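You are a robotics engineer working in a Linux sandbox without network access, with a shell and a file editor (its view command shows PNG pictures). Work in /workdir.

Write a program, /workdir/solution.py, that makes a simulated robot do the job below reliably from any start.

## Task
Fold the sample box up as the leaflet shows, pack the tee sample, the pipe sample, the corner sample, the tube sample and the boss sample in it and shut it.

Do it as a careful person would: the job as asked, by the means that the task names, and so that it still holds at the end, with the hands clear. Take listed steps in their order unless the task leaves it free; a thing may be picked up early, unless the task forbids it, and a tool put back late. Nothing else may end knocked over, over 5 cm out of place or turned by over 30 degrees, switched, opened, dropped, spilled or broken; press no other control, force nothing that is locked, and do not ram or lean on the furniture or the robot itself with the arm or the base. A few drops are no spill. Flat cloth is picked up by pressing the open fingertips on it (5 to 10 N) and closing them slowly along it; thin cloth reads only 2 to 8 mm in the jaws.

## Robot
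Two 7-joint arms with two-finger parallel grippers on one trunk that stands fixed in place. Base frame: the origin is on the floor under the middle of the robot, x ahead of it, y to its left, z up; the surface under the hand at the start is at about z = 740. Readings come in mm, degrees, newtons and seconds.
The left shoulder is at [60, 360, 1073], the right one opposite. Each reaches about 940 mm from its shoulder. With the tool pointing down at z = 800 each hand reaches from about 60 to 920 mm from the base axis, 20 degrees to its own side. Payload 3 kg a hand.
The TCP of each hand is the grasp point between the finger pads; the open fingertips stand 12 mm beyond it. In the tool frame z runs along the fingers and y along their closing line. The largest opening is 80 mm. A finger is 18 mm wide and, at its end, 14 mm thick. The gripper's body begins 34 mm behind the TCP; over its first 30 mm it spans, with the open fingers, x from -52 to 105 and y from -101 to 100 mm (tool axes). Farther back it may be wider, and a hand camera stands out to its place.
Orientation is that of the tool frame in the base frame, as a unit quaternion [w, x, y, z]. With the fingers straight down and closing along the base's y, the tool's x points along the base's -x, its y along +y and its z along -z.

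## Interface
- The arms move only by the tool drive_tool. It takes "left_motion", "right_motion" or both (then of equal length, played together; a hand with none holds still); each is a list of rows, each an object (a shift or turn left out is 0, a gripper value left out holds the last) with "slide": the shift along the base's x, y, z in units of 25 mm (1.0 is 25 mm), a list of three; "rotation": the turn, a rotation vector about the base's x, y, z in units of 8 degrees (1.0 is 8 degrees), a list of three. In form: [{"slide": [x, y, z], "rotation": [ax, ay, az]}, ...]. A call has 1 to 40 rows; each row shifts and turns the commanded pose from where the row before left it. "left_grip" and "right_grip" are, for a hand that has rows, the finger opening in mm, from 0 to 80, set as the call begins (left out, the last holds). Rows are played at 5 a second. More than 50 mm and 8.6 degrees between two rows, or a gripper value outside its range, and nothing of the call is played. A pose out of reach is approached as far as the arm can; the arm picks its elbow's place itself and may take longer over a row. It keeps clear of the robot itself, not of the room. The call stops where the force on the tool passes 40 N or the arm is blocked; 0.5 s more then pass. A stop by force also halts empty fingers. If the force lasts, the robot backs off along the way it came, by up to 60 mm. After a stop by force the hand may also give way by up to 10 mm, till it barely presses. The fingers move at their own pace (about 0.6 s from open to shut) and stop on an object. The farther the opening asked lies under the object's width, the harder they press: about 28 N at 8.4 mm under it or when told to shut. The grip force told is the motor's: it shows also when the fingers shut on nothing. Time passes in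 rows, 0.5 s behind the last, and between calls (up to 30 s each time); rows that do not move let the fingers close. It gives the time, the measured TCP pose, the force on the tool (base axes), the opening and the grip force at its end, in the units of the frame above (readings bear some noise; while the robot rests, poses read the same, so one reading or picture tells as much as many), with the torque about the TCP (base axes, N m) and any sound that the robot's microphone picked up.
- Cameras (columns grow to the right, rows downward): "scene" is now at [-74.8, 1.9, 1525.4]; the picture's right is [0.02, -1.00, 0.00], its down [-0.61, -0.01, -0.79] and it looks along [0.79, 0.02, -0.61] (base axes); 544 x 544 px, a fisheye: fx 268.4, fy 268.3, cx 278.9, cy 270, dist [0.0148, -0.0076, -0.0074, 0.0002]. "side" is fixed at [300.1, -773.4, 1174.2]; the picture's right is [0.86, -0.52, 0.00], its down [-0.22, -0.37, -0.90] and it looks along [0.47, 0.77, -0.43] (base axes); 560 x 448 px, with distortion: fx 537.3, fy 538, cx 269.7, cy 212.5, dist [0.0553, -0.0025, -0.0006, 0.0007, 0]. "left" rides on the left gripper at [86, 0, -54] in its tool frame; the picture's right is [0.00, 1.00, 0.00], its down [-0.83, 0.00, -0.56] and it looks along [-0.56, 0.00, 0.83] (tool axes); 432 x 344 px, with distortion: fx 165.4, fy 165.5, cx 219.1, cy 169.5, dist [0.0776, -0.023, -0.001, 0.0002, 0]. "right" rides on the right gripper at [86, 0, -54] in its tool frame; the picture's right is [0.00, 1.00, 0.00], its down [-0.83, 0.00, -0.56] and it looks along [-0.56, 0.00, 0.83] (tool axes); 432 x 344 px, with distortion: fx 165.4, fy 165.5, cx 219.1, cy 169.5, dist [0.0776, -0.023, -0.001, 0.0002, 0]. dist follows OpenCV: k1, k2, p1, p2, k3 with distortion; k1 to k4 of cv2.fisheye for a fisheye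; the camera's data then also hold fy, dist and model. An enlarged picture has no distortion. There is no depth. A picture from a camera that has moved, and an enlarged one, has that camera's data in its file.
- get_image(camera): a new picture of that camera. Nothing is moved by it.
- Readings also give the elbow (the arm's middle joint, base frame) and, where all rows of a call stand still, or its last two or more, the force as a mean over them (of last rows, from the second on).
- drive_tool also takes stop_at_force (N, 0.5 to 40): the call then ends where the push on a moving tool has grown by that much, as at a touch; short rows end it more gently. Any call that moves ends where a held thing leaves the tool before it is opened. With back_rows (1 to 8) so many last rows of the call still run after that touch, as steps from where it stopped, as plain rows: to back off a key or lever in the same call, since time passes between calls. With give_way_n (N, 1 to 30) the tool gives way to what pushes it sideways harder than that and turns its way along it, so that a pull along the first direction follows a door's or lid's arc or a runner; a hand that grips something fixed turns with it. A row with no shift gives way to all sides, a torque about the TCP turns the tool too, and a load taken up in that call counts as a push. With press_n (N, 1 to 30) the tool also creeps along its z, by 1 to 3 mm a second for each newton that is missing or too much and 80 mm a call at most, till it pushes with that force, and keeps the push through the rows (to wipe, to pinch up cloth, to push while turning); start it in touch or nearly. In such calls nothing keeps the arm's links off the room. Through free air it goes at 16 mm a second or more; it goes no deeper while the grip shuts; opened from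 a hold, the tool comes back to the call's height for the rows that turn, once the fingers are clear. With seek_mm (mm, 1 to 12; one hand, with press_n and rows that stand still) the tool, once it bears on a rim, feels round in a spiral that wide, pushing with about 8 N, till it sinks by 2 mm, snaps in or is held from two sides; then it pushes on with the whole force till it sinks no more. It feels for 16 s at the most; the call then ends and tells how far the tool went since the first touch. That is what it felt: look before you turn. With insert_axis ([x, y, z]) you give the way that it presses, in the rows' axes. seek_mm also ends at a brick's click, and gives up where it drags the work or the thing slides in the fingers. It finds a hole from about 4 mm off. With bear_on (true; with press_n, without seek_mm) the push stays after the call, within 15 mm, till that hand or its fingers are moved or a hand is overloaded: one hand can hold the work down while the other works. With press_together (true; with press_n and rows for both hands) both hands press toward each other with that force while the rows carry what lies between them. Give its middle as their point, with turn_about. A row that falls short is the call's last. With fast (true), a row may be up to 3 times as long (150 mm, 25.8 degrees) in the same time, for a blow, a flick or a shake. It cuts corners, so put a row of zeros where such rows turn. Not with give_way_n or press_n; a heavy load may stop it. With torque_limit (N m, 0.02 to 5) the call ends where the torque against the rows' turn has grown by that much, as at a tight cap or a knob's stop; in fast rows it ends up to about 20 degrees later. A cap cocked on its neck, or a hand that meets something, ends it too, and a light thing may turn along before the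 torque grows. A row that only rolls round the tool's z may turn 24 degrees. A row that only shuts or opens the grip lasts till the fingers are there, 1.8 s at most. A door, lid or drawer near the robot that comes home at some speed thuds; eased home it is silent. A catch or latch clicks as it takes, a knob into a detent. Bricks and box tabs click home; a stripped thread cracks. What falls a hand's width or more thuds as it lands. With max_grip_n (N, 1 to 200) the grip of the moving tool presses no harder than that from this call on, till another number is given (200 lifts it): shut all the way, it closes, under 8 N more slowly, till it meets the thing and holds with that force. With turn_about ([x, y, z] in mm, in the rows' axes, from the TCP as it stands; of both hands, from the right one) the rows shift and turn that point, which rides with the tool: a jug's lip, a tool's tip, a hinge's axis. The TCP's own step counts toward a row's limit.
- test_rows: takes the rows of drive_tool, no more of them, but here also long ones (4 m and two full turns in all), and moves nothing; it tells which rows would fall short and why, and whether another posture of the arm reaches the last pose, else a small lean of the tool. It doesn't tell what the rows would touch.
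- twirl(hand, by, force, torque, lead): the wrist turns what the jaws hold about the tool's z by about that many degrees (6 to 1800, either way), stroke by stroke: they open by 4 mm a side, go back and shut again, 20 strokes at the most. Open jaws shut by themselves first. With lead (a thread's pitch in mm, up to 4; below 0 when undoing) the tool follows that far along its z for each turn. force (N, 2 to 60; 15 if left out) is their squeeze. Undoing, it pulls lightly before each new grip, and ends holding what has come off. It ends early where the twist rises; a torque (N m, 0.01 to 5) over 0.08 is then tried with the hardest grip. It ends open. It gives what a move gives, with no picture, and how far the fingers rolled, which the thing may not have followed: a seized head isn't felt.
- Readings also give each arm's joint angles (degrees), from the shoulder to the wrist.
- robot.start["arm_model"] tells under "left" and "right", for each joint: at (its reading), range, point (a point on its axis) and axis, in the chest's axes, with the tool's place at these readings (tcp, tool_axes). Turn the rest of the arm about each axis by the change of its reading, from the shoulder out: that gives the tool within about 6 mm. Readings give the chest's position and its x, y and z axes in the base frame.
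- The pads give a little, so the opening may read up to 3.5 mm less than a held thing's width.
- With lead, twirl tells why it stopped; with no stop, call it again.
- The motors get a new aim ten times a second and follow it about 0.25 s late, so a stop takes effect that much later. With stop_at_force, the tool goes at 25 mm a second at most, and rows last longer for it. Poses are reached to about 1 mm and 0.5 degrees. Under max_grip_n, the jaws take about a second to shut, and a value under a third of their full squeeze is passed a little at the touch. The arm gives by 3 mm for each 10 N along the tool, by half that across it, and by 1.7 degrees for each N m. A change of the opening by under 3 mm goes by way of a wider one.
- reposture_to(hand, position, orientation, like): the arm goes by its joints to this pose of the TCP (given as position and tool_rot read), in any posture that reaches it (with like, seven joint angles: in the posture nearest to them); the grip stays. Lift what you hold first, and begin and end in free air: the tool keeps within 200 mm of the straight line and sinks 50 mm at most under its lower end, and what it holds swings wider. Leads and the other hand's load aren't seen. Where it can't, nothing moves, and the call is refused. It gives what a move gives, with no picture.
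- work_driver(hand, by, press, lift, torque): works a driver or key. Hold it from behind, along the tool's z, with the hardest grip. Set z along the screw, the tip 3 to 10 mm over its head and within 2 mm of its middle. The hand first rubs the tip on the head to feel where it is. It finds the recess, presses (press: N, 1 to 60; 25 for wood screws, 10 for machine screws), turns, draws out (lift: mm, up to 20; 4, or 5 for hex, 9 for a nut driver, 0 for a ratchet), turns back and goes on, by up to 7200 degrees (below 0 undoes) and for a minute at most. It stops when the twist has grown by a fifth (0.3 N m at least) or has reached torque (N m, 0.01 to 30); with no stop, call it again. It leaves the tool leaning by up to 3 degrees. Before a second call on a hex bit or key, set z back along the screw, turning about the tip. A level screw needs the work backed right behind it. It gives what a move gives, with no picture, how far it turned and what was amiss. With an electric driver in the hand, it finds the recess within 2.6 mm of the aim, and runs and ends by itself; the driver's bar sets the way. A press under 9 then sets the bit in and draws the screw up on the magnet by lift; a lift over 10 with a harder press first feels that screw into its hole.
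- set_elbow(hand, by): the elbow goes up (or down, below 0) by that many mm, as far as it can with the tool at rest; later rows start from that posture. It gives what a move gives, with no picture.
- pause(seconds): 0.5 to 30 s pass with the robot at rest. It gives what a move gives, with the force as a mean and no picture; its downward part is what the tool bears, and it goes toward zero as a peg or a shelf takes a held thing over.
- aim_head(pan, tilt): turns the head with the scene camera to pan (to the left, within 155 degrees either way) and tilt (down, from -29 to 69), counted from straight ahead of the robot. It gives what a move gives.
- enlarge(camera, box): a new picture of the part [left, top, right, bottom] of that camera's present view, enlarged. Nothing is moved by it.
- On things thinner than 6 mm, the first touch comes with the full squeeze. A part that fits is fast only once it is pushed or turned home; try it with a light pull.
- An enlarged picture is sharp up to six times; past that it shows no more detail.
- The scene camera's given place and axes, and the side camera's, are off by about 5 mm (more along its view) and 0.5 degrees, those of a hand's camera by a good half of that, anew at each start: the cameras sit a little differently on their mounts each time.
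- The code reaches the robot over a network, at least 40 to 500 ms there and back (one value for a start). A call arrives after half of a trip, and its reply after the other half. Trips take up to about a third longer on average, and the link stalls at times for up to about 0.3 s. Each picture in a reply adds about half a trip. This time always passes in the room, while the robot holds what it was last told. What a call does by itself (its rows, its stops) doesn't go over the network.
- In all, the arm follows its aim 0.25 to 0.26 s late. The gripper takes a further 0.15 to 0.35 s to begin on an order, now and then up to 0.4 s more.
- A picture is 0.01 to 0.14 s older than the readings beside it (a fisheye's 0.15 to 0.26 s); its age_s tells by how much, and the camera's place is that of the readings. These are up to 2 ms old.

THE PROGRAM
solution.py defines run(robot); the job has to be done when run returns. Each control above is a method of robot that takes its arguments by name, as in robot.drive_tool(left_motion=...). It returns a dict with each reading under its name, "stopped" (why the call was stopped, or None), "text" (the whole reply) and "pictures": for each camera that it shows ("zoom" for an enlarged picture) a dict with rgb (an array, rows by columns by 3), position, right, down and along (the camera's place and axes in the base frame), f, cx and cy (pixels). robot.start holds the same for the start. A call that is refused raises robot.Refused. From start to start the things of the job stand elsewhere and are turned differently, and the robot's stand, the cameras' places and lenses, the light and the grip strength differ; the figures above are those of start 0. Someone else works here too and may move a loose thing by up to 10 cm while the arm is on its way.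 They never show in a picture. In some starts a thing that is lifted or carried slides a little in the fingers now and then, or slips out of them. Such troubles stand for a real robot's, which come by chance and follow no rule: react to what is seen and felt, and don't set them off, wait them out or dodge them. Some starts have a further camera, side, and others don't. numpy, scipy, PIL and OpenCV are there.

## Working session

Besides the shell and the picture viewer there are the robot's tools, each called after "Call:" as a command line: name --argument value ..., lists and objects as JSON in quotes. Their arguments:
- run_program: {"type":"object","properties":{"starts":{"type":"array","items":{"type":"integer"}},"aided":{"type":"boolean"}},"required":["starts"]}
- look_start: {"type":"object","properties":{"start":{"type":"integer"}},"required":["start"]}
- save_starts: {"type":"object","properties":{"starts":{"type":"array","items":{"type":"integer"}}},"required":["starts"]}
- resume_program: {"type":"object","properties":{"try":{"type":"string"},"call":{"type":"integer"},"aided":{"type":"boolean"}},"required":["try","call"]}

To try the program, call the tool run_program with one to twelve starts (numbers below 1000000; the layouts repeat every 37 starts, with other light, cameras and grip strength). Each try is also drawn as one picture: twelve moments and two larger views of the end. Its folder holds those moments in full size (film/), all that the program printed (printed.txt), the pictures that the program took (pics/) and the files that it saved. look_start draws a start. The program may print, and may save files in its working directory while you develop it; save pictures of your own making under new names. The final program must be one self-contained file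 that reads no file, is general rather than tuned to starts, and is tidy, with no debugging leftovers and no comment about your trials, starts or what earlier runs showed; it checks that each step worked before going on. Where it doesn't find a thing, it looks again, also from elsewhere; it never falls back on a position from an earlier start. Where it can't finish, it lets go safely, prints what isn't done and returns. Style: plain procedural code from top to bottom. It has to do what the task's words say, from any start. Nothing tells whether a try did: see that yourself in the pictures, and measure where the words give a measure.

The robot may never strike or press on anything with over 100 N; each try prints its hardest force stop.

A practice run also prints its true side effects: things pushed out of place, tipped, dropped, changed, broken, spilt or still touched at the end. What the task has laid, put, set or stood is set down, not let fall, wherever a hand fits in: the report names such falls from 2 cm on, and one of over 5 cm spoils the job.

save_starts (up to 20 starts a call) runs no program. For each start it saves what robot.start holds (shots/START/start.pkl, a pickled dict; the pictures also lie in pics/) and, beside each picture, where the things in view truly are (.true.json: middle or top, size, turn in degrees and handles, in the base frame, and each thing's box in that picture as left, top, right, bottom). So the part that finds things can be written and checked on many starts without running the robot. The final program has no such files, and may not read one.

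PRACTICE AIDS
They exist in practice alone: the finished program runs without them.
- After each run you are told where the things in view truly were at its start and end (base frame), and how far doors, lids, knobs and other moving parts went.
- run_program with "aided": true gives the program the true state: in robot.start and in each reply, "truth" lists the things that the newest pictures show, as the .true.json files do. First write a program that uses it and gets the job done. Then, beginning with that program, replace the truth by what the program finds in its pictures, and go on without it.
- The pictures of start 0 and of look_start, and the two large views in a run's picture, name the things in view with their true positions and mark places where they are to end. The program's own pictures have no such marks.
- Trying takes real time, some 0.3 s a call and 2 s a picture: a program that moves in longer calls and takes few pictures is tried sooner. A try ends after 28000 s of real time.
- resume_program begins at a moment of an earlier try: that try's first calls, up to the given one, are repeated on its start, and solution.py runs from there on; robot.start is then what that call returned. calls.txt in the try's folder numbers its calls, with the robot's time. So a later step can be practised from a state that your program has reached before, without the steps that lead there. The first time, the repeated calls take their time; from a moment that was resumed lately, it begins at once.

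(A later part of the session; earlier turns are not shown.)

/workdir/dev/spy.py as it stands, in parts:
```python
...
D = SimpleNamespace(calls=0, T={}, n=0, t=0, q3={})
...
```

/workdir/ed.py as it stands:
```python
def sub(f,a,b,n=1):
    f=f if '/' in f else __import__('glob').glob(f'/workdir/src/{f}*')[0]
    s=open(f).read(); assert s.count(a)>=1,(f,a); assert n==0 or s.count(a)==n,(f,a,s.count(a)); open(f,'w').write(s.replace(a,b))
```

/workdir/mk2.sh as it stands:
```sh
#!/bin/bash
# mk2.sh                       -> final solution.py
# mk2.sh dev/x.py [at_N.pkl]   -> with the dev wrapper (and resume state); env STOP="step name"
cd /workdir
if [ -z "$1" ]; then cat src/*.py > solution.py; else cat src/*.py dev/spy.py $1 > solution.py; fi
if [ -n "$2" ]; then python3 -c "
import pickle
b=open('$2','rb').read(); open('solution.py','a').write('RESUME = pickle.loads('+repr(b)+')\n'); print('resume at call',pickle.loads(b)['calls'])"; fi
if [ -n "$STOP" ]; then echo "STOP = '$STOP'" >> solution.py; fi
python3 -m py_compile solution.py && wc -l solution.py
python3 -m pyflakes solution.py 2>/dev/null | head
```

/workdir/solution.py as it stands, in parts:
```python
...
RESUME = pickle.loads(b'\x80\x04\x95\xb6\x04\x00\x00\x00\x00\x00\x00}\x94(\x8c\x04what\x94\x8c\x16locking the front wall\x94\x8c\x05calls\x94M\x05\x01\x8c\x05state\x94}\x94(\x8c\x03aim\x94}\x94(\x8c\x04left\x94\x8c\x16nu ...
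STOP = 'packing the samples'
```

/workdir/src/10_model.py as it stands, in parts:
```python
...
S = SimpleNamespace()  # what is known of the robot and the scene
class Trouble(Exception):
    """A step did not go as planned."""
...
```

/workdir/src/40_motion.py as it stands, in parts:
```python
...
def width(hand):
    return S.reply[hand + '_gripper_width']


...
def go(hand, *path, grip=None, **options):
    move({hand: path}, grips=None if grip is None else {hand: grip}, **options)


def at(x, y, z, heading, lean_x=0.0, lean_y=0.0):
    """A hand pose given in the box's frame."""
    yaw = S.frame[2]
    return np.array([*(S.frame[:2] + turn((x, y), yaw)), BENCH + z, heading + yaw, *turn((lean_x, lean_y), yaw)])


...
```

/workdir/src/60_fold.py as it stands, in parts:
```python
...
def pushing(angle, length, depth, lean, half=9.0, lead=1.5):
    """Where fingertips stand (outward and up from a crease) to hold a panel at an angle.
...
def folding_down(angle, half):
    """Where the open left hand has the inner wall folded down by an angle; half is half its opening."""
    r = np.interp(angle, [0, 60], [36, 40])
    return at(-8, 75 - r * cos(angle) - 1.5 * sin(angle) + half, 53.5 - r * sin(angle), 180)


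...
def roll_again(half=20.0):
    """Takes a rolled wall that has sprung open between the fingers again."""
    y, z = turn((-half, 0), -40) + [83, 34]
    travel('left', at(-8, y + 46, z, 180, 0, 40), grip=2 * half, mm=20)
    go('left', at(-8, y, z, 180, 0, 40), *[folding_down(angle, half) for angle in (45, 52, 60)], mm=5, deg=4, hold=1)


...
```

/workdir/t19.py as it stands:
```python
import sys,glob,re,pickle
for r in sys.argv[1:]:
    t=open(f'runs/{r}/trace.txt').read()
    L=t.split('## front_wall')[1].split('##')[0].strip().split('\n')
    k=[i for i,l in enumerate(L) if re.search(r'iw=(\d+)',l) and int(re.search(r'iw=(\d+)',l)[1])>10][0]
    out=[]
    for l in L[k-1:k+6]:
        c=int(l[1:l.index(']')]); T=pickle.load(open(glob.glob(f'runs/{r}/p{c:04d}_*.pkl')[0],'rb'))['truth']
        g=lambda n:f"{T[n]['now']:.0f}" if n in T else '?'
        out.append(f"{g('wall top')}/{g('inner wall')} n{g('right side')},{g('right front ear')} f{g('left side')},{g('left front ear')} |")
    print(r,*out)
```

Call:
resume_program --try "053_start26" --call 261 --aided true

```text
start 26: the program ran to its end; ended at 785 s after 115 calls; force stops 1, the hardest at 40 N; side effects: none; picture: runs/054_start26/film.png
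truly, at the start (base frame, mm): sample box middle [644.0, -242.0, 741.0], turned -159.0 degrees; tee sample middle [399.0, 79.0, 755.0], turned 74.0 degrees; sample box inside top [645.0, -244.0, 743.0], turned -159.0 degrees; pipe sample middle [522.0, 0.0, 755.0], turned 111.0 degrees; corner sample middle [558.0, 133.0, 755.0], turned -50.0 degrees; tube sample middle [406.0, -49.0, 755.0], turned -28.0 degrees; boss sample middle [653.0, -4.0, 754.0], turned 111.0 degrees; sample box right side middle [535.0, -284.0, 741.0], turned to 0.0 degrees (shut 90.0, open 0.0); sample box right back ear middle [573.0, -384.0, 741.0], turned to 0.0 degrees (shut 90.0, open 0.0); sample box back wall middle [682.0, -342.0, 741.0], turned to -0.0 degrees (shut 90.0, open 0.0); sample box right front ear middle [496.0, -184.0, 741.0], turned to -0.0 degrees (shut 90.0, open 0.0); sample box front wall middle [606.0, -142.0, 741.0], turned to -0.0 degrees (shut 90.0, open 0.0); sample box wall top middle [595.0, -115.0, 741.0], turned to -0.0 degrees (shut 90.0, open 0.0); sample box right lid wing middle [620.0, -479.0, 741.0], turned to 0.0 degrees (shut 90.0, open 0.0); sample box inner wall middle [585.0, -89.0, 741.0], turned to -0.0 degrees (shut 90.0, open 0.0); sample box left side middle [754.0, -200.0, 741.0], turned to 0.0 degrees (shut 90.0, open 0.0)
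truly, at the end (base frame, mm): sample box middle [451.0, -109.0, 741.0], turned -180.0 degrees; tee sample middle [553.0, 271.0, 755.0], turned 90.0 degrees; sample box inside top [451.0, -111.0, 743.0], turned -180.0 degrees; pipe sample middle [670.0, 126.0, 755.0], turned 163.0 degrees; corner sample middle [768.0, 159.0, 755.0], turned -90.0 degrees; tube sample middle [669.0, 214.0, 755.0], turned 90.0 degrees; boss sample middle [711.0, 58.0, 754.0], turned 180.0 degrees; sample box wall top middle [451.0, -31.0, 793.0], turned to 78.4 degrees (shut 90.0, open 0.0); sample box right back ear middle [388.0, -187.0, 768.0], turned to 90.2 degrees (shut 90.0, open 0.0); sample box inner wall middle [451.0, -35.0, 769.0], turned to 100.6 degrees (shut 90.0, open 0.0); sample box left back ear middle [514.0, -188.0, 767.0], turned to 89.5 degrees (shut 90.0, open 0.0); sample box right side middle [359.0, -109.0, 767.0], turned to 88.8 degrees (shut 90.0, open 0.0); sample box left side middle [543.0, -109.0, 767.0], turned to 90.2 degrees (shut 90.0, open 0.0); sample box front wall middle [451.0, -28.0, 767.0], turned to 89.6 degrees (shut 90.0, open 0.0); sample box right front ear middle [388.0, -31.0, 768.0], turned to 89.6 degrees (shut 90.0, open 0.0); sample box left front ear middle [513.0, -31.0, 767.0], turned to 89.6 degrees (shut 90.0, open 0.0)
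truly, parts that move: sample box right side turns from 90 (shut) to 0 (open) degrees: 0 at the start, 0 to 138.3 on the way, 88.8 at the end; sample box right back ear turns from 90 (shut) to 0 (open) degrees: 0 at the start, -7.6 to 155.5 on the way, 90.2 at the end; sample box back wall turns from 90 (shut) to 0 (open) degrees: -0 at the start, -0.6 to 8.6 on the way, 0 at the end; sample box right front ear turns from 90 (shut) to 0 (open) degrees: -0 at the start, -7.6 to 155.4 on the way, 89.6 at the end; sample box front wall turns from 90 (shut) to 0 (open) degrees: -0 at the start, -0.3 to 91.2 on the way, 89.6 at the end; sample box wall top turns from 90 (shut) to 0 (open) degrees: -0 at the start, -0.2 to 80 on the way, 78.4 at the end; sample box right lid wing turns from 90 (shut) to 0 (open) degrees: 0 at the start, 0 to 0.1 on the way, 0.1 at the end; sample box inner wall turns from 90 (shut) to 0 (open) degrees: -0 at the start, -0 to 120.2 on the way, 100.6 at the end
```

```bash
cd /workdir && ./brief.sh 054; sed -n '12,60p' runs/054_start26/trace.txt | cut -c1-90;  ./mk2.sh dev/d1.py runs/053_start6/at_0576.pkl
```

```text
=== 054_start26
 | front wall@261: <[304] stopped in row 5 (left hand): the held thing left the tool; the commanded pose is now the measured one> <locking the front wall: stopped in row 5 (left hand): the held thing left the tool; the commanded pose is now the measured one> s0.69 i=70/59; s0.65 i=70/59; <[352] heard: click, click> | samples@371: <Not done: dev stop, and the steps after it.> <t=785>
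[287] l[ -8. 120.  92.] F[ 0.  1. -0.] w52 | fw=90 iw=3 wt=4 box[ 2.  1. -0.] t0
[289] l[-7. 75. 63.] F[-1.  4.  4.] w51 | fw=91 iw=21 wt=60 box[ 2. -0.  1.] t0
[291] l[-7. 78. 21.] F[ 1. -3.  2.] w52 | fw=88 iw=84 wt=62 box[ 2.  1. -0.] t0
[293] l[-9. 79. 23.] F[-2.  4. -1.] w9 | fw=90 iw=118 wt=62 box[ 4.  1. -0.] t0
[295] l[-6. 78. 11.] F[-2.  8. 15.] w9 | fw=90 iw=119 wt=60 box[ 4. -0. -0.] t0
[297] l[-5. 78. 10.] F[-5. 11. 30.] w9 | fw=90 iw=114 wt=65 box[ 4. -0. -0.] t0
[299] l[-8. 77. 19.] F[ 0. -2. -1.] w24 | fw=89 iw=103 wt=59 box[ 4.  2. -1.] t0
[301] l[-8. 71. 20.] F[-2.  3.  2.] w29 | fw=90 iw=98 wt=53 box[ 4.  2. -0.] t0
[303] l[-6. 70. 10.] F[-6.  6. 23.] w30 | fw=90 iw=92 wt=62 box[ 4.  1. -0.] t0
[305] l[-8. 70. 17.] F[0. 1. 2.] w31 | fw=89 iw=102 wt=54 box[ 3.  1. -0.] t0
## front_wall
[317] r[-93. -56.  31.] F[-0.  0.  1.] w50 | fw=50 iw=59 box[ 0.  1. -0.] t0
[319] r[-93. -56.  31.] F[-1.  0.  1.] w3 | fw=50 iw=59 box[-1.  1. -0.] t0
[321] r[-94. -55.  32.] F[0. 1. 0.] w3 | fw=50 iw=59 box[-2.  1. -0.] t0
[323] r[-94. -55.  32.] F[ 0. -1.  0.] w30 | fw=50 iw=59 box[-1.  1.  0.] t0
[325] r[-92. -55.  99.] F[-0. -0.  0.] w30 | fw=50 iw=59 wt=31 box[-1.  1.  0.] t0
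[327] r[   1. -225.  164.] F[-0.  1.  0.] w30 | wt=31 box[-1.  1.  0.] t0
[330] r[ -1. -17. 164.] F[-0. -1. -1.] w30 | fw=50 iw=59 wt=31 box[-1.  1.  0.] t0
[333] r[ 96. -52.  32.] F[-1.  0. -0.] w50 | fw=50 iw=59 box[ 1.  1. -0.] t0
[335] r[ 93. -52.  33.] F[0. 0. 1.] w3 | fw=50 iw=59 box[ 1.  1. -0.] t0
[337] r[ 93. -52.  33.] F[-2.  0. 11.] w3 | fw=50 iw=59 box[ 1.  1. -0.] t0
[339] l[ -8. 114.  46.] F[-0.  1.  2.] w40 | fw=48 iw=68 wt=35 box[ 1.  1. -0.] t0
[341] l[-8. 73. 19.] F[ 1. -2.  1.] w40 | fw=87 iw=102 wt=49 box[ 1. -0. -0.] t0
[343] l[-7. 79. 21.] F[ 1.  1. -4.] w8 | fw=90 iw=120 wt=59 box[ 2.  1. -0.] t1
[345] l[-6. 78. 10.] F[-4.  6. 20.] w9 | fw=90 iw=116 wt=64 box[ 2. -0. -0.] t0
[347] l[-5. 78. 10.] F[-6.  7. 34.] w9 | fw=90 iw=108 wt=73 box[ 2. -0. -0.] t0
[349] l[-7. 79. 18.] F[-0. -0. -1.] w24 | fw=90 iw=107 wt=72 box[ 2. -0. -0.] t0
[351] l[-8. 70. 19.] F[0. 0. 1.] w28 | fw=90 iw=107 wt=71 box[ 2. -0. -0.] t0
[353] l[-7. 68.  9.] F[-6.  2. 23.] w29 | fw=90 iw=99 wt=80 box[ 2. -0. -0.] t0
[355] l[-7. 71. 21.] F[-0. -1. -0.] w28 | fw=90 iw=99 wt=80 box[ 2. -0. -0.] t0
[357] l[-8. 79. 22.] F[ 1.  0. -1.] w9 | fw=90 iw=101 wt=80 box[ 2. -0. -0.] t0
[359] l[-7. 79. 18.] F[-1.  0.  1.] w23 | fw=90 iw=101 wt=78 box[ 2.  1. -0.] t0
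[361] l[-7. 78. 99.] F[ 1. -1. -0.] w23 | fw=90 iw=101 wt=78 box[ 2.  1. -0.] t0
[363] r[ 94. -52.  32.] F[-0.  1. -0.] w30 | fw=90 iw=101 wt=78 box[ 2.  1. -0.] t0
[365] r[ 90. -70.  96.] F[-1.  0. -0.] w30 | fw=90 iw=101 wt=78 box[ 2.  1. -0.] t0
resume at call 576
1291 solution.py
```

Call:
resume_program --try "053_start6" --call 576 --aided true

```text
start 6: the program ran to its end; ended at 1483 s after 55 calls; force stops 6, the hardest at 46 N; side effects: tube sample was let fall 3 cm into its place; picture: runs/055_start6/film.png
truly, at the start (base frame, mm): sample box middle [601.0, -142.0, 741.0], turned -25.0 degrees; tee sample middle [468.0, 93.0, 755.0], turned 7.0 degrees; sample box inside top [602.0, -141.0, 743.0], turned -25.0 degrees; pipe sample middle [606.0, 371.0, 755.0], turned -121.0 degrees; corner sample middle [540.0, 196.0, 755.0], turned 118.0 degrees; tube sample middle [458.0, 171.0, 755.0], turned -4.0 degrees; boss sample middle [605.0, 212.0, 754.0], turned -172.0 degrees; sample box left side middle [495.0, -93.0, 741.0], turned to 0.0 degrees (shut 90.0, open 0.0); sample box left back ear middle [541.0, 4.0, 741.0], turned to 0.0 degrees (shut 90.0, open 0.0); sample box left front ear middle [450.0, -190.0, 741.0], turned to -0.0 degrees (shut 90.0, open 0.0); sample box back wall middle [647.0, -45.0, 741.0], turned to 0.0 degrees (shut 90.0, open 0.0); sample box front wall middle [556.0, -240.0, 741.0], turned to 0.0 degrees (shut 90.0, open 0.0); sample box wall top middle [544.0, -266.0, 741.0], turned to -0.0 degrees (shut 90.0, open 0.0); sample box inner wall middle [531.0, -291.0, 741.0], turned to -0.0 degrees (shut 90.0, open 0.0); sample box left lid wing middle [595.0, 95.0, 741.0], turned to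 0.0 degrees (shut 90.0, open 0.0); sample box right side middle [708.0, -192.0, 741.0], turned to 0.0 degrees (shut 90.0, open 0.0)
truly, at the end (base frame, mm): sample box middle [476.0, -136.0, 742.0], turned -17.0 degrees; tee sample middle [448.0, 48.0, 759.0], turned 92.0 degrees; sample box inside top [476.0, -134.0, 744.0], turned -17.0 degrees; pipe sample middle [532.0, -16.0, 758.0], turned -163.0 degrees; corner sample middle [784.0, 215.0, 755.0], turned 90.0 degrees; tube sample middle [622.0, -55.0, 758.0], turned 27.0 degrees; boss sample middle [547.0, 273.0, 754.0], turned 177.0 degrees; sample box inner wall middle [427.0, -293.0, 743.0], turned to 0.8 degrees (shut 90.0, open 0.0); sample box wall top middle [435.0, -266.0, 742.0], turned to -0.3 degrees (shut 90.0, open 0.0); sample box front wall middle [444.0, -238.0, 742.0], turned to 0.4 degrees (shut 90.0, open 0.0); sample box right front ear middle [555.0, -273.0, 742.0], turned to 0.9 degrees (shut 90.0, open 0.0); sample box left front ear middle [332.0, -204.0, 740.0], turned to -0.0 degrees (shut 90.0, open 0.0)
truly, parts that move: sample box left side turns from 90 (shut) to 0 (open) degrees: 0 at the start, -41.4 to 0.2 on the way, -5.6 at the end; sample box left back ear turns from 90 (shut) to 0 (open) degrees: 0 at the start, 0 to 11.3 on the way, 1.7 at the end; sample box left front ear turns from 90 (shut) to 0 (open) degrees: -0 at the start, -0 to -0 on the way, -0 at the end; sample box back wall turns from 90 (shut) to 0 (open) degrees: 0 at the start, -3.6 to 0.4 on the way, -0.4 at the end; sample box front wall turns from 90 (shut) to 0 (open) degrees: 0 at the start, 0 to 8.1 on the way, 0.4 at the end; sample box wall top turns from 90 (shut) to 0 (open) degrees: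 -0 at the start, -0.4 to 0.2 on the way, -0.3 at the end; sample box inner wall turns from 90 (shut) to 0 (open) degrees: -0 at the start, -0 to 1 on the way, 0.8 at the end; sample box left lid wing turns from 90 (shut) to 0 (open) degrees: 0 at the start, -0.3 to 0.2 on the way, 0 at the end
```

```bash
cd /workdir && python3 - <<'E'
from ed import sub
sub('60','''        if squeezed < 12:  # an ear props the rim up: it gives way once the jaws don't squeeze it
            go('left', at(-8, 69.5, 20, 180), grip=28, mm=3, hold=2)
            go('left', at(-8, 69.5, 0, 180), mm=2, hold=5, may_stop=True)
            go('left', at(-8, 69.5, 22, 180), mm=5)
''','')
sub('60',"180, 51.5, 180, 152, -8, holder='right')","180, 51.5, 180, 154, -8, holder='right')")
sub('60',"    r = np.interp(angle, [0, 60], [36, 40])\n","    r = np.interp(angle, [0, 25, 55], [16, 19, 40])\n")
sub('60',"        u, z = pushing(angle, 49.2, 12, lean, 6.25)\n","        u, z = pushing(angle, 49.2, np.interp(angle, [100, 140], [12, 27]), lean, 6.25)\n")
sub('60',"""    go('left', *[folding_down(angle, half) for angle in range(5, 61, 5)], mm=5, hold=1)
""","""    go('left', *[folding_down(angle, half) for angle in range(5, 26, 5)], mm=5, hold=1)
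    go('left', *[folding_down(angle, half) for angle in range(30, 61, 5)], mm=5, hold=1)
""")
E
STOP="packing the samples" ./mk2.sh dev/d1.py runs/053_start26/at_0261.pkl
```

```text
resume at call 261
1289 solution.py
```

Call:
resume_program --try "053_start26" --call 261 --aided true

```text
start 26: the program ran to its end; ended at 815 s after 127 calls; force stops 2, the hardest at 44 N; side effects: none; picture: runs/056_start26/film.png
truly, at the start (base frame, mm): sample box middle [644.0, -242.0, 741.0], turned -159.0 degrees; tee sample middle [399.0, 79.0, 755.0], turned 74.0 degrees; sample box inside top [645.0, -244.0, 743.0], turned -159.0 degrees; pipe sample middle [522.0, 0.0, 755.0], turned 111.0 degrees; corner sample middle [558.0, 133.0, 755.0], turned -50.0 degrees; tube sample middle [406.0, -49.0, 755.0], turned -28.0 degrees; boss sample middle [653.0, -4.0, 754.0], turned 111.0 degrees; sample box right side middle [535.0, -284.0, 741.0], turned to 0.0 degrees (shut 90.0, open 0.0); sample box right back ear middle [573.0, -384.0, 741.0], turned to 0.0 degrees (shut 90.0, open 0.0); sample box back wall middle [682.0, -342.0, 741.0], turned to -0.0 degrees (shut 90.0, open 0.0); sample box right front ear middle [496.0, -184.0, 741.0], turned to -0.0 degrees (shut 90.0, open 0.0); sample box front wall middle [606.0, -142.0, 741.0], turned to -0.0 degrees (shut 90.0, open 0.0); sample box wall top middle [595.0, -115.0, 741.0], turned to -0.0 degrees (shut 90.0, open 0.0); sample box right lid wing middle [620.0, -479.0, 741.0], turned to 0.0 degrees (shut 90.0, open 0.0); sample box inner wall middle [585.0, -89.0, 741.0], turned to -0.0 degrees (shut 90.0, open 0.0); sample box left side middle [754.0, -200.0, 741.0], turned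 to 0.0 degrees (shut 90.0, open 0.0)
truly, at the end (base frame, mm): sample box middle [456.0, -113.0, 741.0], turned 179.0 degrees; tee sample middle [553.0, 271.0, 755.0], turned 90.0 degrees; sample box inside top [456.0, -115.0, 743.0], turned 179.0 degrees; pipe sample middle [670.0, 126.0, 755.0], turned 163.0 degrees; corner sample middle [768.0, 159.0, 755.0], turned -90.0 degrees; tube sample middle [669.0, 214.0, 755.0], turned 90.0 degrees; boss sample middle [711.0, 58.0, 754.0], turned 180.0 degrees; sample box wall top middle [458.0, -35.0, 793.0], turned to 82.4 degrees (shut 90.0, open 0.0); sample box inner wall middle [458.0, -39.0, 768.0], turned to 96.7 degrees (shut 90.0, open 0.0); sample box right back ear middle [392.0, -190.0, 768.0], turned to 90.2 degrees (shut 90.0, open 0.0); sample box right side middle [364.0, -112.0, 767.0], turned to 88.9 degrees (shut 90.0, open 0.0); sample box left back ear middle [518.0, -196.0, 767.0], turned to 83.6 degrees (shut 90.0, open 0.0); sample box front wall middle [458.0, -31.0, 767.0], turned to 89.5 degrees (shut 90.0, open 0.0); sample box left side middle [548.0, -115.0, 767.0], turned to 90.2 degrees (shut 90.0, open 0.0); sample box right front ear middle [395.0, -34.0, 768.0], turned to 89.6 degrees (shut 90.0, open 0.0); sample box left front ear middle [520.0, -36.0, 767.0], turned to 89.6 degrees (shut 90.0, open 0.0)
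truly, parts that move: sample box right side turns from 90 (shut) to 0 (open) degrees: 0 at the start, 0 to 90.1 on the way, 88.9 at the end; sample box right back ear turns from 90 (shut) to 0 (open) degrees: 0 at the start, 0 to 90.9 on the way, 90.2 at the end; sample box back wall turns from 90 (shut) to 0 (open) degrees: -0 at the start, -0 to 8.5 on the way, 0 at the end; sample box right front ear turns from 90 (shut) to 0 (open) degrees: -0 at the start, -0 to 107.4 on the way, 89.6 at the end; sample box front wall turns from 90 (shut) to 0 (open) degrees: -0 at the start, -0 to 91 on the way, 89.5 at the end; sample box wall top turns from 90 (shut) to 0 (open) degrees: -0 at the start, -0.2 to 97.2 on the way, 82.4 at the end; sample box right lid wing turns from 90 (shut) to 0 (open) degrees: 0 at the start, 0 to 0.1 on the way, 0.1 at the end; sample box inner wall turns from 90 (shut) to 0 (open) degrees: -0 at the start, -0 to 109.8 on the way, 96.7 at the end
```

```bash
cd /workdir; ./brief.sh 056; sed -n '12,60p' runs/056_start26/trace.txt | cut -c1-90; python3 t19.py 056_start26
```

```text
=== 056_start26
 | front wall@261: <locking the front wall: the tabs did not click in> r=38/52 i=70/54; <[324] stopped in row 20 (left hand): the force on the tool passed its limit at 44 N (the readings are from after the stop); the commanded pose is now the measured one> <locking the front wall: stopped in row 20 (left hand): the force on the tool passed its limit at 44 N (the readings are from after the stop); the commanded pose is now th> r=38/50 i=70/54; <[344] stopped in row 20 (left hand): the force on the tool passed its limit at 43 N (the readings are from after the stop); the commanded pose is now the measured one> <locking the front wall: stopped in row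 20 (left hand): the force on the tool passed its limit at 43 N (the readings are from after the stop); the commanded pose is now th> r=38/49 i=70/54; <[368] heard: click, click> | samples@383: <Not done: dev stop, and the steps after it.> <t=815>
[287] l[ -8. 119.  93.] F[ 1.  2. -0.] w52 | fw=90 iw=3 wt=3 box[ 1.  1. -0.] t0
[289] l[-7. 89. 62.] F[-1.  5.  5.] w51 | fw=91 iw=18 wt=60 box[ 2.  1. -0.] t0
[291] l[-7. 85. 55.] F[-3. 10. 18.] w50 | fw=91 iw=26 wt=68 box[ 2. -0.  1.] t0
[293] l[-7. 77. 22.] F[ 2. -2.  2.] w53 | fw=89 iw=46 wt=97 box[ 2. -0. -0.] t0
[295] l[-8. 78. 24.] F[-1. -2. -0.] w19 | fw=89 iw=71 wt=91 box[ 4.  4. -1.] t0
[297] l[-7. 78. 20.] F[ 0. -2.  2.] w33 | fw=88 iw=64 wt=91 box[ 4.  3. -1.] t0
[299] l[-7. 78. 24.] F[-3.  2. -1.] w16 | fw=90 iw=89 wt=78 box[ 4.  3. -1.] t1
[301] l[-7. 77. 20.] F[ 2. -1.  2.] w30 | fw=88 iw=77 wt=81 box[ 4.  3. -0.] t0
[303] l[-8. 78. 23.] F[-3.  3. -2.] w13 | fw=90 iw=103 wt=70 box[ 4.  2. -0.] t1
[305] l[-7. 77. 19.] F[ 0. -1.  2.] w26 | fw=88 iw=88 wt=74 box[ 4.  2. -0.] t0
## front_wall
[317] r[ 95. -53.  32.] F[ 1.  0. -1.] w50 | fw=52 iw=54 box[0. 1. 0.] t0
[319] r[ 92. -51.  34.] F[0. 0. 1.] w2 | fw=52 iw=54 box[1. 1. 0.] t0
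[321] r[ 92. -51.  34.] F[-1.  0.  8.] w2 | fw=52 iw=54 box[1. 1. 0.] t0
[323] l[ -8. 113.  49.] F[ 1. -0.  0.] w40 | fw=52 iw=54 wt=52 box[1. 1. 0.] t0
[325] l[-6. 66. 52.] F[-0.  0.  5.] w40 | fw=86 iw=56 wt=46 box[1. 0. 1.] t0
## front_wall
[337] r[ 95. -53.  34.] F[-1. -0.  0.] w50 | fw=52 iw=54 box[ 1.  2. -0.] t0
[339] r[ 92. -53.  34.] F[ 1. -0.  0.] w3 | fw=52 iw=54 box[-0.  1.  1.] t0
[341] r[ 92. -53.  33.] F[-2. -2. 10.] w3 | fw=52 iw=54 box[-0.  1.  1.] t0
[343] l[ -6. 114.  48.] F[ 0.  0. -0.] w40 | fw=52 iw=54 wt=50 box[1. 1. 1.] t0
[345] l[-7. 66. 51.] F[-1. -1.  4.] w40 | fw=86 iw=56 wt=46 box[2. 1. 1.] t0
## front_wall
[357] r[ 96. -51.  34.] F[ 0. -0. -0.] w50 | fw=52 iw=54 box[0. 2. 0.] t0
[359] r[ 93. -50.  34.] F[0. 0. 0.] w3 | fw=52 iw=54 box[2. 2. 0.] t0
[361] r[ 94. -50.  34.] F[-2.  0.  9.] w3 | fw=52 iw=54 box[2. 2. 0.] t0
[363] l[ -8. 115.  46.] F[ 0. -1. -0.] w40 | fw=52 iw=54 wt=49 box[2. 2. 0.] t0
[365] l[-8. 75. 19.] F[-0. -1.  1.] w40 | fw=87 iw=81 wt=71 box[2. 1. 0.] t0
[367] l[-8. 79. 21.] F[ 2. -2. -2.] w9 | fw=90 iw=110 wt=70 box[2. 2. 0.] t1
[369] l[-7. 78.  9.] F[ 0.  3. 14.] w10 | fw=90 iw=98 wt=82 box[3. 1. 0.] t0
[371] l[-8. 79. 17.] F[-0.  1.  0.] w23 | fw=90 iw=97 wt=82 box[2. 1. 0.] t0
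[373] l[-8. 80. 99.] F[ 1.  0. -0.] w23 | fw=90 iw=97 wt=82 box[2. 1. 0.] t0
[375] r[ 94. -52.  34.] F[-0. -1.  1.] w30 | fw=90 iw=97 wt=82 box[2. 1. 0.] t0
[377] r[ 91. -70.  96.] F[-0. -1. -1.] w30 | fw=90 iw=97 wt=82 box[2. 1. 0.] t0
056_start26 3/3 n?,91 f90,90 | 60/18 n83,99 f90,98 | 68/26 n86,99 f90,104 | 97/46 n90,91 f90,90 | 91/71 n89,90 f90,90 | 91/64 n89,90 f90,90 | 78/89 n88,91 f90,90 |
```

```bash
cd /workdir && python3 - <<'E'
from ed import sub
sub('60',"[0, 25, 55], [16, 19, 40])","[0, 25, 60], [20, 23, 43])")
sub('60',"[100, 140], [12, 27]","[100, 140], [12, 23]")
sub('60',"""    go('left', *[folding_down(angle, half) for angle in range(5, 26, 5)], mm=5, hold=1)
    go('left', *[folding_down(angle, half) for angle in range(30, 61, 5)], mm=5, hold=1)
""","""    go('left', *[folding_down(angle, half) for angle in range(5, 61, 5)], mm=5, hold=1)
""")
sub('60',"def roll_again(half=20.0):","def roll_again(half=16.5):")
sub('60',"-40) + [83, 34]","-40) + [81, 34]")
sub('60',"""    for _ in range(3):
        go('left', at(-8, 78, 21, 180), at(-8, 78, 23, 180), grip=0, mm=1.5, hold=4,""","""    for _ in range(6):
        go('left', at(-8, 78, 19, 180), at(-8, 78, 24, 180), grip=0, mm=1.5, hold=2,""")
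sub('60',"go('left', at(-8, 78, 18, 180), grip=squeezed + 14","go('left', at(-8, 78, 16, 180), grip=squeezed + 14")
E
cat > dev/d3.py <<'E'
STOP = None; RESUME = None
_seat = seat_tabs
def seat_tabs():
    if not getattr(D, 'forced', 0):
        D.forced = 1
        go('left', at(-8, 78, 19, 180), at(-8, 78, 24, 180), grip=0, mm=1.5, hold=2, may_stop=True, max_grip_n=200)
        raise Trouble('forced')
    _seat()
E
STOP="packing the samples" ./mk2.sh dev/d3.py runs/053_start26/at_0261.pkl
```

```text
resume at call 261
1265 solution.py
```

Call:
resume_program --try "053_start26" --call 261 --aided true

```text
start 26: the program ran to its end; ended at 705 s after 55 calls; force stops 0; side effects: none; picture: runs/057_start26/film.png
truly, at the start (base frame, mm): sample box middle [644.0, -242.0, 741.0], turned -159.0 degrees; tee sample middle [399.0, 79.0, 755.0], turned 74.0 degrees; sample box inside top [645.0, -244.0, 743.0], turned -159.0 degrees; pipe sample middle [522.0, 0.0, 755.0], turned 111.0 degrees; corner sample middle [558.0, 133.0, 755.0], turned -50.0 degrees; tube sample middle [406.0, -49.0, 755.0], turned -28.0 degrees; boss sample middle [653.0, -4.0, 754.0], turned 111.0 degrees; sample box right side middle [535.0, -284.0, 741.0], turned to 0.0 degrees (shut 90.0, open 0.0); sample box right back ear middle [573.0, -384.0, 741.0], turned to 0.0 degrees (shut 90.0, open 0.0); sample box back wall middle [682.0, -342.0, 741.0], turned to -0.0 degrees (shut 90.0, open 0.0); sample box right front ear middle [496.0, -184.0, 741.0], turned to -0.0 degrees (shut 90.0, open 0.0); sample box front wall middle [606.0, -142.0, 741.0], turned to -0.0 degrees (shut 90.0, open 0.0); sample box wall top middle [595.0, -115.0, 741.0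], turned to -0.0 degrees (shut 90.0, open 0.0); sample box right lid wing middle [620.0, -479.0, 741.0], turned to 0.0 degrees (shut 90.0, open 0.0); sample box inner wall middle [585.0, -89.0, 741.0], turned to -0.0 degrees (shut 90.0, open 0.0); sample box left side middle [754.0, -200.0, 741.0], turned to 0.0 degrees (shut 90.0, open 0.0)
truly, at the end (base frame, mm): sample box middle [447.0, -112.0, 742.0], turned 178.0 degrees; tee sample middle [553.0, 271.0, 755.0], turned 90.0 degrees; sample box inside top [447.0, -114.0, 743.0], turned 178.0 degrees; pipe sample middle [670.0, 126.0, 755.0], turned 163.0 degrees; corner sample middle [768.0, 159.0, 755.0], turned -90.0 degrees; tube sample middle [669.0, 214.0, 755.0], turned 90.0 degrees; boss sample middle [711.0, 58.0, 754.0], turned 180.0 degrees; sample box right back ear middle [377.0, -188.0, 771.0], turned to 90.9 degrees (shut 90.0, open 0.0); sample box right side middle [352.0, -109.0, 767.0], turned to 80.5 degrees (shut 90.0, open 0.0); sample box left back ear middle [510.0, -193.0, 770.0], turned to 90.1 degrees (shut 90.0, open 0.0); sample box right front ear middle [383.0, -32.0, 771.0], turned to 91.0 degrees (shut 90.0, open 0.0); sample box back wall middle [444.0, -219.0, 742.0], turned to -0.0 degrees (shut 90.0, open 0.0); sample box left side middle [541.0, -115.0, 767.0], turned to 84.2 degrees (shut 90.0, open 0.0); sample box left front ear middle [515.0, -37.0, 770.0], turned to 90.5 degrees (shut 90.0, open 0.0); sample box front wall middle [451.0, -5.0, 742.0], turned to 0.1 degrees (shut 90.0, open 0.0); sample box wall top middle [452.0, 24.0, 742.0], turned to -0.2 degrees (shut 90.0, open 0.0)
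truly, parts that move: sample box right side turns from 90 (shut) to 0 (open) degrees: 0 at the start, 0 to 80.5 on the way, 80.5 at the end; sample box right back ear turns from 90 (shut) to 0 (open) degrees: 0 at the start, 0 to 90.9 on the way, 90.9 at the end; sample box back wall turns from 90 (shut) to 0 (open) degrees: -0 at the start, -0 to -0 on the way, -0 at the end; sample box right front ear turns from 90 (shut) to 0 (open) degrees: -0 at the start, -0 to 91 on the way, 91 at the end; sample box front wall turns from 90 (shut) to 0 (open) degrees: -0 at the start, -0 to 0.1 on the way, 0.1 at the end; sample box wall top turns from 90 (shut) to 0 (open) degrees: -0 at the start, -0.2 to -0 on the way, -0.2 at the end; sample box right lid wing turns from 90 (shut) to 0 (open) degrees: 0 at the start, 0 to 0.1 on the way, 0.1 at the end; sample box inner wall turns from 90 (shut) to 0 (open) degrees: -0 at the start, -0 to -0 on the way, -0 at the end
```

```bash
cd /workdir; ./brief.sh 057; sed -n '12,60p' runs/057_start26/trace.txt | cut -c1-90; python3 t19.py 057_start26
```

```text
=== 057_start26
 <finding the blank: the blank is not seen well> <finding the blank: the blank is not seen well> <finding the blank: the blank is not seen well> <finding the blank: the blank is not seen well> <Not done: finding the blank, and the steps after it.>sed: can't read runs/057_start26/trace.txt: No such file or directory
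Traceback (most recent call last):
  File "/workdir/t19.py", line 3, in <module>
    t=open(f'runs/{r}/trace.txt').read()
      ~~~~^^^^^^^^^^^^^^^^^^^^^^^
FileNotFoundError: [Errno 2] No such file or directory: 'runs/057_start26/trace.txt'
```

```bash
cd /workdir && (cat dev/d1.py; tail -n +2 dev/d3.py) > dev/x.py && mv dev/x.py dev/d3.py && STOP="packing the samples" ./mk2.sh dev/d3.py runs/053_start26/at_0261.pkl
```

```text
resume at call 261
1295 solution.py
```

Call:
resume_program --try "053_start26" --call 261 --aided true

```text
start 26: the program ran to its end; ended at 923 s after 140 calls; force stops 0; side effects: sample box flap is still touched; picture: runs/058_start26/film.png
truly, at the start (base frame, mm): sample box middle [644.0, -242.0, 741.0], turned -159.0 degrees; tee sample middle [399.0, 79.0, 755.0], turned 74.0 degrees; sample box inside top [645.0, -244.0, 743.0], turned -159.0 degrees; pipe sample middle [522.0, 0.0, 755.0], turned 111.0 degrees; corner sample middle [558.0, 133.0, 755.0], turned -50.0 degrees; tube sample middle [406.0, -49.0, 755.0], turned -28.0 degrees; boss sample middle [653.0, -4.0, 754.0], turned 111.0 degrees; sample box right side middle [535.0, -284.0, 741.0], turned to 0.0 degrees (shut 90.0, open 0.0); sample box right back ear middle [573.0, -384.0, 741.0], turned to 0.0 degrees (shut 90.0, open 0.0); sample box back wall middle [682.0, -342.0, 741.0], turned to -0.0 degrees (shut 90.0, open 0.0); sample box right front ear middle [496.0, -184.0, 741.0], turned to -0.0 degrees (shut 90.0, open 0.0); sample box front wall middle [606.0, -142.0, 741.0], turned to -0.0 degrees (shut 90.0, open 0.0); sample box wall top middle [595.0, -115.0, 741.0], turned to -0.0 degrees (shut 90.0, open 0.0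); sample box right lid wing middle [620.0, -479.0, 741.0], turned to 0.0 degrees (shut 90.0, open 0.0); sample box inner wall middle [585.0, -89.0, 741.0], turned to -0.0 degrees (shut 90.0, open 0.0); sample box left side middle [754.0, -200.0, 741.0], turned to 0.0 degrees (shut 90.0, open 0.0)
truly, at the end (base frame, mm): sample box middle [444.0, 368.0, 764.0], turned 87.0 degrees; tee sample middle [553.0, 271.0, 755.0], turned 90.0 degrees; sample box inside top [442.0, 368.0, 765.0], turned 87.0 degrees; pipe sample middle [670.0, 126.0, 755.0], turned 163.0 degrees; corner sample middle [768.0, 159.0, 755.0], turned -90.0 degrees; tube sample middle [669.0, 214.0, 755.0], turned 90.0 degrees; boss sample middle [711.0, 58.0, 754.0], turned 180.0 degrees; sample box right side middle [443.0, 464.0, 790.0], turned to 80.2 degrees (shut 90.0, open 0.0); sample box right back ear middle [364.0, 439.0, 776.0], turned to 89.6 degrees (shut 90.0, open 0.0); sample box right front ear middle [518.0, 431.0, 811.0], turned to 88.0 degrees (shut 90.0, open 0.0); sample box inner wall middle [519.0, 364.0, 838.0], turned to 60.1 degrees (shut 90.0, open 0.0); sample box wall top middle [545.0, 363.0, 831.0], turned to 45.5 degrees (shut 90.0, open 0.0); sample box front wall middle [535.0, 364.0, 805.0], turned to 51.3 degrees (shut 90.0, open 0.0); sample box back wall middle [340.0, 373.0, 739.0], turned to -3.1 degrees (shut 90.0, open 0.0); sample box right lid wing middle [245.0, 485.0, 707.0], turned to 0.1 degrees (shut 90.0, open 0.0); sample box left back ear middle [355.0, 306.0, 772.0], turned to 82.9 degrees (shut 90.0, open 0.0)
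truly, parts that move: sample box right side turns from 90 (shut) to 0 (open) degrees: 0 at the start, 0 to 89 on the way, 80.2 at the end; sample box right back ear turns from 90 (shut) to 0 (open) degrees: 0 at the start, 0 to 90.9 on the way, 89.6 at the end; sample box back wall turns from 90 (shut) to 0 (open) degrees: -0 at the start, -3.1 to 8.5 on the way, -3.1 at the end; sample box right front ear turns from 90 (shut) to 0 (open) degrees: -0 at the start, -0 to 98.9 on the way, 88 at the end; sample box front wall turns from 90 (shut) to 0 (open) degrees: -0 at the start, -0 to 91 on the way, 51.3 at the end; sample box wall top turns from 90 (shut) to 0 (open) degrees: -0 at the start, -0.2 to 86.9 on the way, 45.5 at the end; sample box right lid wing turns from 90 (shut) to 0 (open) degrees: 0 at the start, 0 to 0.1 on the way, 0.1 at the end; sample box inner wall turns from 90 (shut) to 0 (open) degrees: -0 at the start, -0 to 108.7 on the way, 60.1 at the end
```

```bash
cd /workdir; ./brief.sh 058; sed -n '12,60p' runs/058_start26/trace.txt | cut -c1-90; python3 t19.py 058_start26
```

```text
=== 058_start26
 | front wall@261: <locking the front wall: forced> <locking the front wall: the box does not look as it should> <locking the front wall: the box does not look as it should> ut <locking the front wall: the box does not look as it should> <locking the front wall: the box does not look as it should> <Not done: locking the front wall, and the steps after it.> <t=923>
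[287] l[ -8. 120.  92.] F[-0.  0. -1.] w52 | fw=90 iw=3 wt=3 box[1. 1. 1.] t0
[289] l[-7. 85. 62.] F[1. 5. 4.] w51 | fw=91 iw=18 wt=60 box[1. 1. 1.] t0
[291] l[-7. 77. 18.] F[ 1. -2.  3.] w52 | fw=88 iw=60 wt=87 box[1. 1. 1.] t0
[293] l[-9. 79. 24.] F[-2.  2. -1.] w14 | fw=90 iw=99 wt=72 box[ 2.  3. -0.] t1
058_start26 3/3 n?,91 f90,90 | 60/18 n84,99 f89,103 | 87/60 n89,89 f90,90 | 72/99 n88,91 f90,90 |
```

```bash
cd /workdir && python3 - <<'E'
from ed import sub
sub('40',"""    for hand in sorted(S.aim, key=lambda hand: -S.aim[hand][2]):
""","""    for hand in sorted(S.aim, key=lambda hand: (1.2 < width(hand) < 6, -S.aim[hand][2])):  # the tray's holder last
""")
sub('40',"grip=width(hand) + 14, hold=3, may_stop=True, max_grip_n=200)","grip=width(hand) + 20, hold=3, may_stop=True, max_grip_n=200)")
E
STOP="packing the samples" ./mk2.sh dev/d3.py runs/053_start26/at_0261.pkl
```

```text
resume at call 261
1295 solution.py
```

Call:
resume_program --try "053_start26" --call 261 --aided true

```text
start 26: the program ran to its end; ended at 767 s after 95 calls; force stops 1, the hardest at 46 N; side effects: none; picture: runs/059_start26/film.png
truly, at the start (base frame, mm): sample box middle [644.0, -242.0, 741.0], turned -159.0 degrees; tee sample middle [399.0, 79.0, 755.0], turned 74.0 degrees; sample box inside top [645.0, -244.0, 743.0], turned -159.0 degrees; pipe sample middle [522.0, 0.0, 755.0], turned 111.0 degrees; corner sample middle [558.0, 133.0, 755.0], turned -50.0 degrees; tube sample middle [406.0, -49.0, 755.0], turned -28.0 degrees; boss sample middle [653.0, -4.0, 754.0], turned 111.0 degrees; sample box right side middle [535.0, -284.0, 741.0], turned to 0.0 degrees (shut 90.0, open 0.0); sample box right back ear middle [573.0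, -384.0, 741.0], turned to 0.0 degrees (shut 90.0, open 0.0); sample box back wall middle [682.0, -342.0, 741.0], turned to -0.0 degrees (shut 90.0, open 0.0); sample box right front ear middle [496.0, -184.0, 741.0], turned to -0.0 degrees (shut 90.0, open 0.0); sample box front wall middle [606.0, -142.0, 741.0], turned to -0.0 degrees (shut 90.0, open 0.0); sample box wall top middle [595.0, -115.0, 741.0], turned to -0.0 degrees (shut 90.0, open 0.0); sample box right lid wing middle [620.0, -479.0, 741.0], turned to 0.0 degrees (shut 90.0, open 0.0); sample box inner wall middle [585.0, -89.0, 741.0], turned to -0.0 degrees (shut 90.0, open 0.0); sample box left side middle [754.0, -200.0, 741.0], turned to 0.0 degrees (shut 90.0, open 0.0)
truly, at the end (base frame, mm): sample box middle [453.0, -116.0, 741.0], turned 178.0 degrees; tee sample middle [553.0, 271.0, 755.0], turned 90.0 degrees; sample box inside top [453.0, -118.0, 743.0], turned 178.0 degrees; pipe sample middle [670.0, 126.0, 755.0], turned 163.0 degrees; corner sample middle [768.0, 159.0, 755.0], turned -90.0 degrees; tube sample middle [669.0, 214.0, 755.0], turned 90.0 degrees; boss sample middle [711.0, 58.0, 754.0], turned 180.0 degrees; sample box wall top middle [455.0, -38.0, 793.0], turned to 79.7 degrees (shut 90.0, open 0.0); sample box right back ear middle [388.0, -192.0, 768.0], turned to 90.5 degrees (shut 90.0, open 0.0); sample box inner wall middle [455.0, -41.0, 769.0], turned to 99.4 degrees (shut 90.0, open 0.0); sample box right side middle [361.0, -114.0, 767.0], turned to 88.9 degrees (shut 90.0, open 0.0); sample box left back ear middle [514.0, -196.0, 767.0], turned to 89.9 degrees (shut 90.0, open 0.0); sample box left side middle [545.0, -119.0, 767.0], turned to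 90.2 degrees (shut 90.0, open 0.0); sample box front wall middle [456.0, -34.0, 767.0], turned to 89.5 degrees (shut 90.0, open 0.0); sample box right front ear middle [393.0, -36.0, 768.0], turned to 89.6 degrees (shut 90.0, open 0.0); sample box left front ear middle [518.0, -39.0, 767.0], turned to 89.6 degrees (shut 90.0, open 0.0)
truly, parts that move: sample box right side turns from 90 (shut) to 0 (open) degrees: 0 at the start, 0 to 89.3 on the way, 88.9 at the end; sample box right back ear turns from 90 (shut) to 0 (open) degrees: 0 at the start, 0 to 90.9 on the way, 90.5 at the end; sample box back wall turns from 90 (shut) to 0 (open) degrees: -0 at the start, -0 to 8.1 on the way, 0 at the end; sample box right front ear turns from 90 (shut) to 0 (open) degrees: -0 at the start, -0 to 105.6 on the way, 89.6 at the end; sample box front wall turns from 90 (shut) to 0 (open) degrees: -0 at the start, -0 to 91 on the way, 89.5 at the end; sample box wall top turns from 90 (shut) to 0 (open) degrees: -0 at the start, -0.2 to 90.4 on the way, 79.7 at the end; sample box right lid wing turns from 90 (shut) to 0 (open) degrees: 0 at the start, 0 to 0.1 on the way, 0.1 at the end; sample box inner wall turns from 90 (shut) to 0 (open) degrees: -0 at the start, -0 to 109.4 on the way, 99.4 at the end
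```

```bash
cd /workdir; ./brief.sh 059; sed -n '12,60p' runs/059_start26/trace.txt | cut -c1-90
```

```text
=== 059_start26
 | front wall@261: <locking the front wall: forced> s0.68 r=38/48 i=70/47; <[312] stopped in row 19 (left hand): the force on the tool passed its limit at 46 N (the readings are from after the stop); the commanded pose is now the measured one> <locking the front wall: stopped in row 19 (left hand): the force on the tool passed its limit at 46 N (the readings are from after the stop); the commanded pose is now th> r=38/48 i=70/46; <[336] heard: click, click> | samples@351: <Not done: dev stop, and the steps after it.> <t=767>
[287] l[ -9. 119.  93.] F[-1.  1.  0.] w52 | fw=89 iw=3 wt=4 box[ 1. -0. -0.] t0
[289] l[-8. 85. 63.] F[-0.  4.  4.] w51 | fw=91 iw=18 wt=60 box[ 2.  1. -0.] t0
[291] l[-9. 77. 19.] F[-0. -2.  2.] w52 | fw=88 iw=57 wt=90 box[ 1. -0. -0.] t0
[293] l[-9. 78. 24.] F[-3.  2. -1.] w16 | fw=90 iw=91 wt=77 box[ 3.  3. -1.] t1
## front_wall
[305] r[ 95. -52.  32.] F[-1. -1. -1.] w50 | fw=52 iw=47 box[-1.  2.  0.] t0
[307] r[ 92. -53.  32.] F[-1.  0.  0.] w2 | fw=52 iw=46 box[0. 1. 0.] t0
[309] r[ 92. -52.  32.] F[-2. -0.  8.] w2 | fw=52 iw=46 box[0. 1. 0.] t0
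[311] l[ -8. 115.  46.] F[-1.  0.  2.] w32 | fw=50 iw=47 wt=51 box[0. 1. 0.] t0
[313] l[-7. 65. 52.] F[0. 0. 4.] w33 | fw=90 iw=50 wt=50 box[ 2. -0.  1.] t0
## front_wall
[325] r[ 96. -49.  33.] F[ 0.  0. -0.] w49 | fw=52 iw=46 box[ 0.  1. -0.] t0
[327] r[ 92. -52.  33.] F[-0.  1. -0.] w3 | fw=52 iw=46 box[ 0.  1. -0.] t0
[329] r[ 92. -52.  33.] F[-3. -1. 10.] w3 | fw=52 iw=46 box[ 0.  1. -0.] t0
[331] l[ -9. 114.  45.] F[1. 1. 2.] w33 | fw=49 iw=50 wt=53 box[ 0.  1. -0.] t0
[333] l[-7. 69. 17.] F[ 0. -2.  0.] w33 | fw=88 iw=77 wt=74 box[ 1. -1.  1.] t0
[335] l[-8. 78. 23.] F[ 1.  2. -5.] w9 | fw=90 iw=109 wt=71 box[1. 0. 1.] t1
[337] l[-6. 78.  9.] F[-2.  6. 14.] w10 | fw=90 iw=100 wt=80 box[ 1. -1.  1.] t0
[339] l[-8. 78. 15.] F[ 0. -0. -0.] w24 | fw=90 iw=99 wt=80 box[ 1. -1.  1.] t0
[341] l[ -7.  78. 101.] F[ 0. -0. -0.] w24 | fw=90 iw=99 wt=80 box[1. 0. 1.] t0
[343] r[ 93. -53.  33.] F[-0. -0.  0.] w30 | fw=90 iw=99 wt=80 box[ 1.  0. -0.] t0
[345] r[ 90. -71.  96.] F[ 0. -1.  1.] w30 | fw=90 iw=99 wt=80 box[ 1.  0. -0.] t0
```

```bash
cd /workdir && python3 - <<'E'
from ed import sub
sub('90',"front_wall, 'locking the front wall')","front_wall, 'locking the front wall', 6)")
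E
(cat dev/d1.py; cat <<'E'
_move2 = move
def move(paths, *a, **kw):
    _move2(paths, *a, **kw)
    if len(paths) == 2 and D.tracing and 'bw' in D.tracing and int(S.edge) % 2 and not getattr(D, 'forced', 0):
        D.forced = 1
        go('right', S.aim['right'] + [0, -10, 25, 0, 0, 0], mm=5)
        raise Trouble('forced')
E
) > dev/d4.py; ./mk2.sh dev/d4.py && python3 mock.py 2 | tail -3
```

```text
1293 solution.py
The box is folded, packed and shut.
t=373
```

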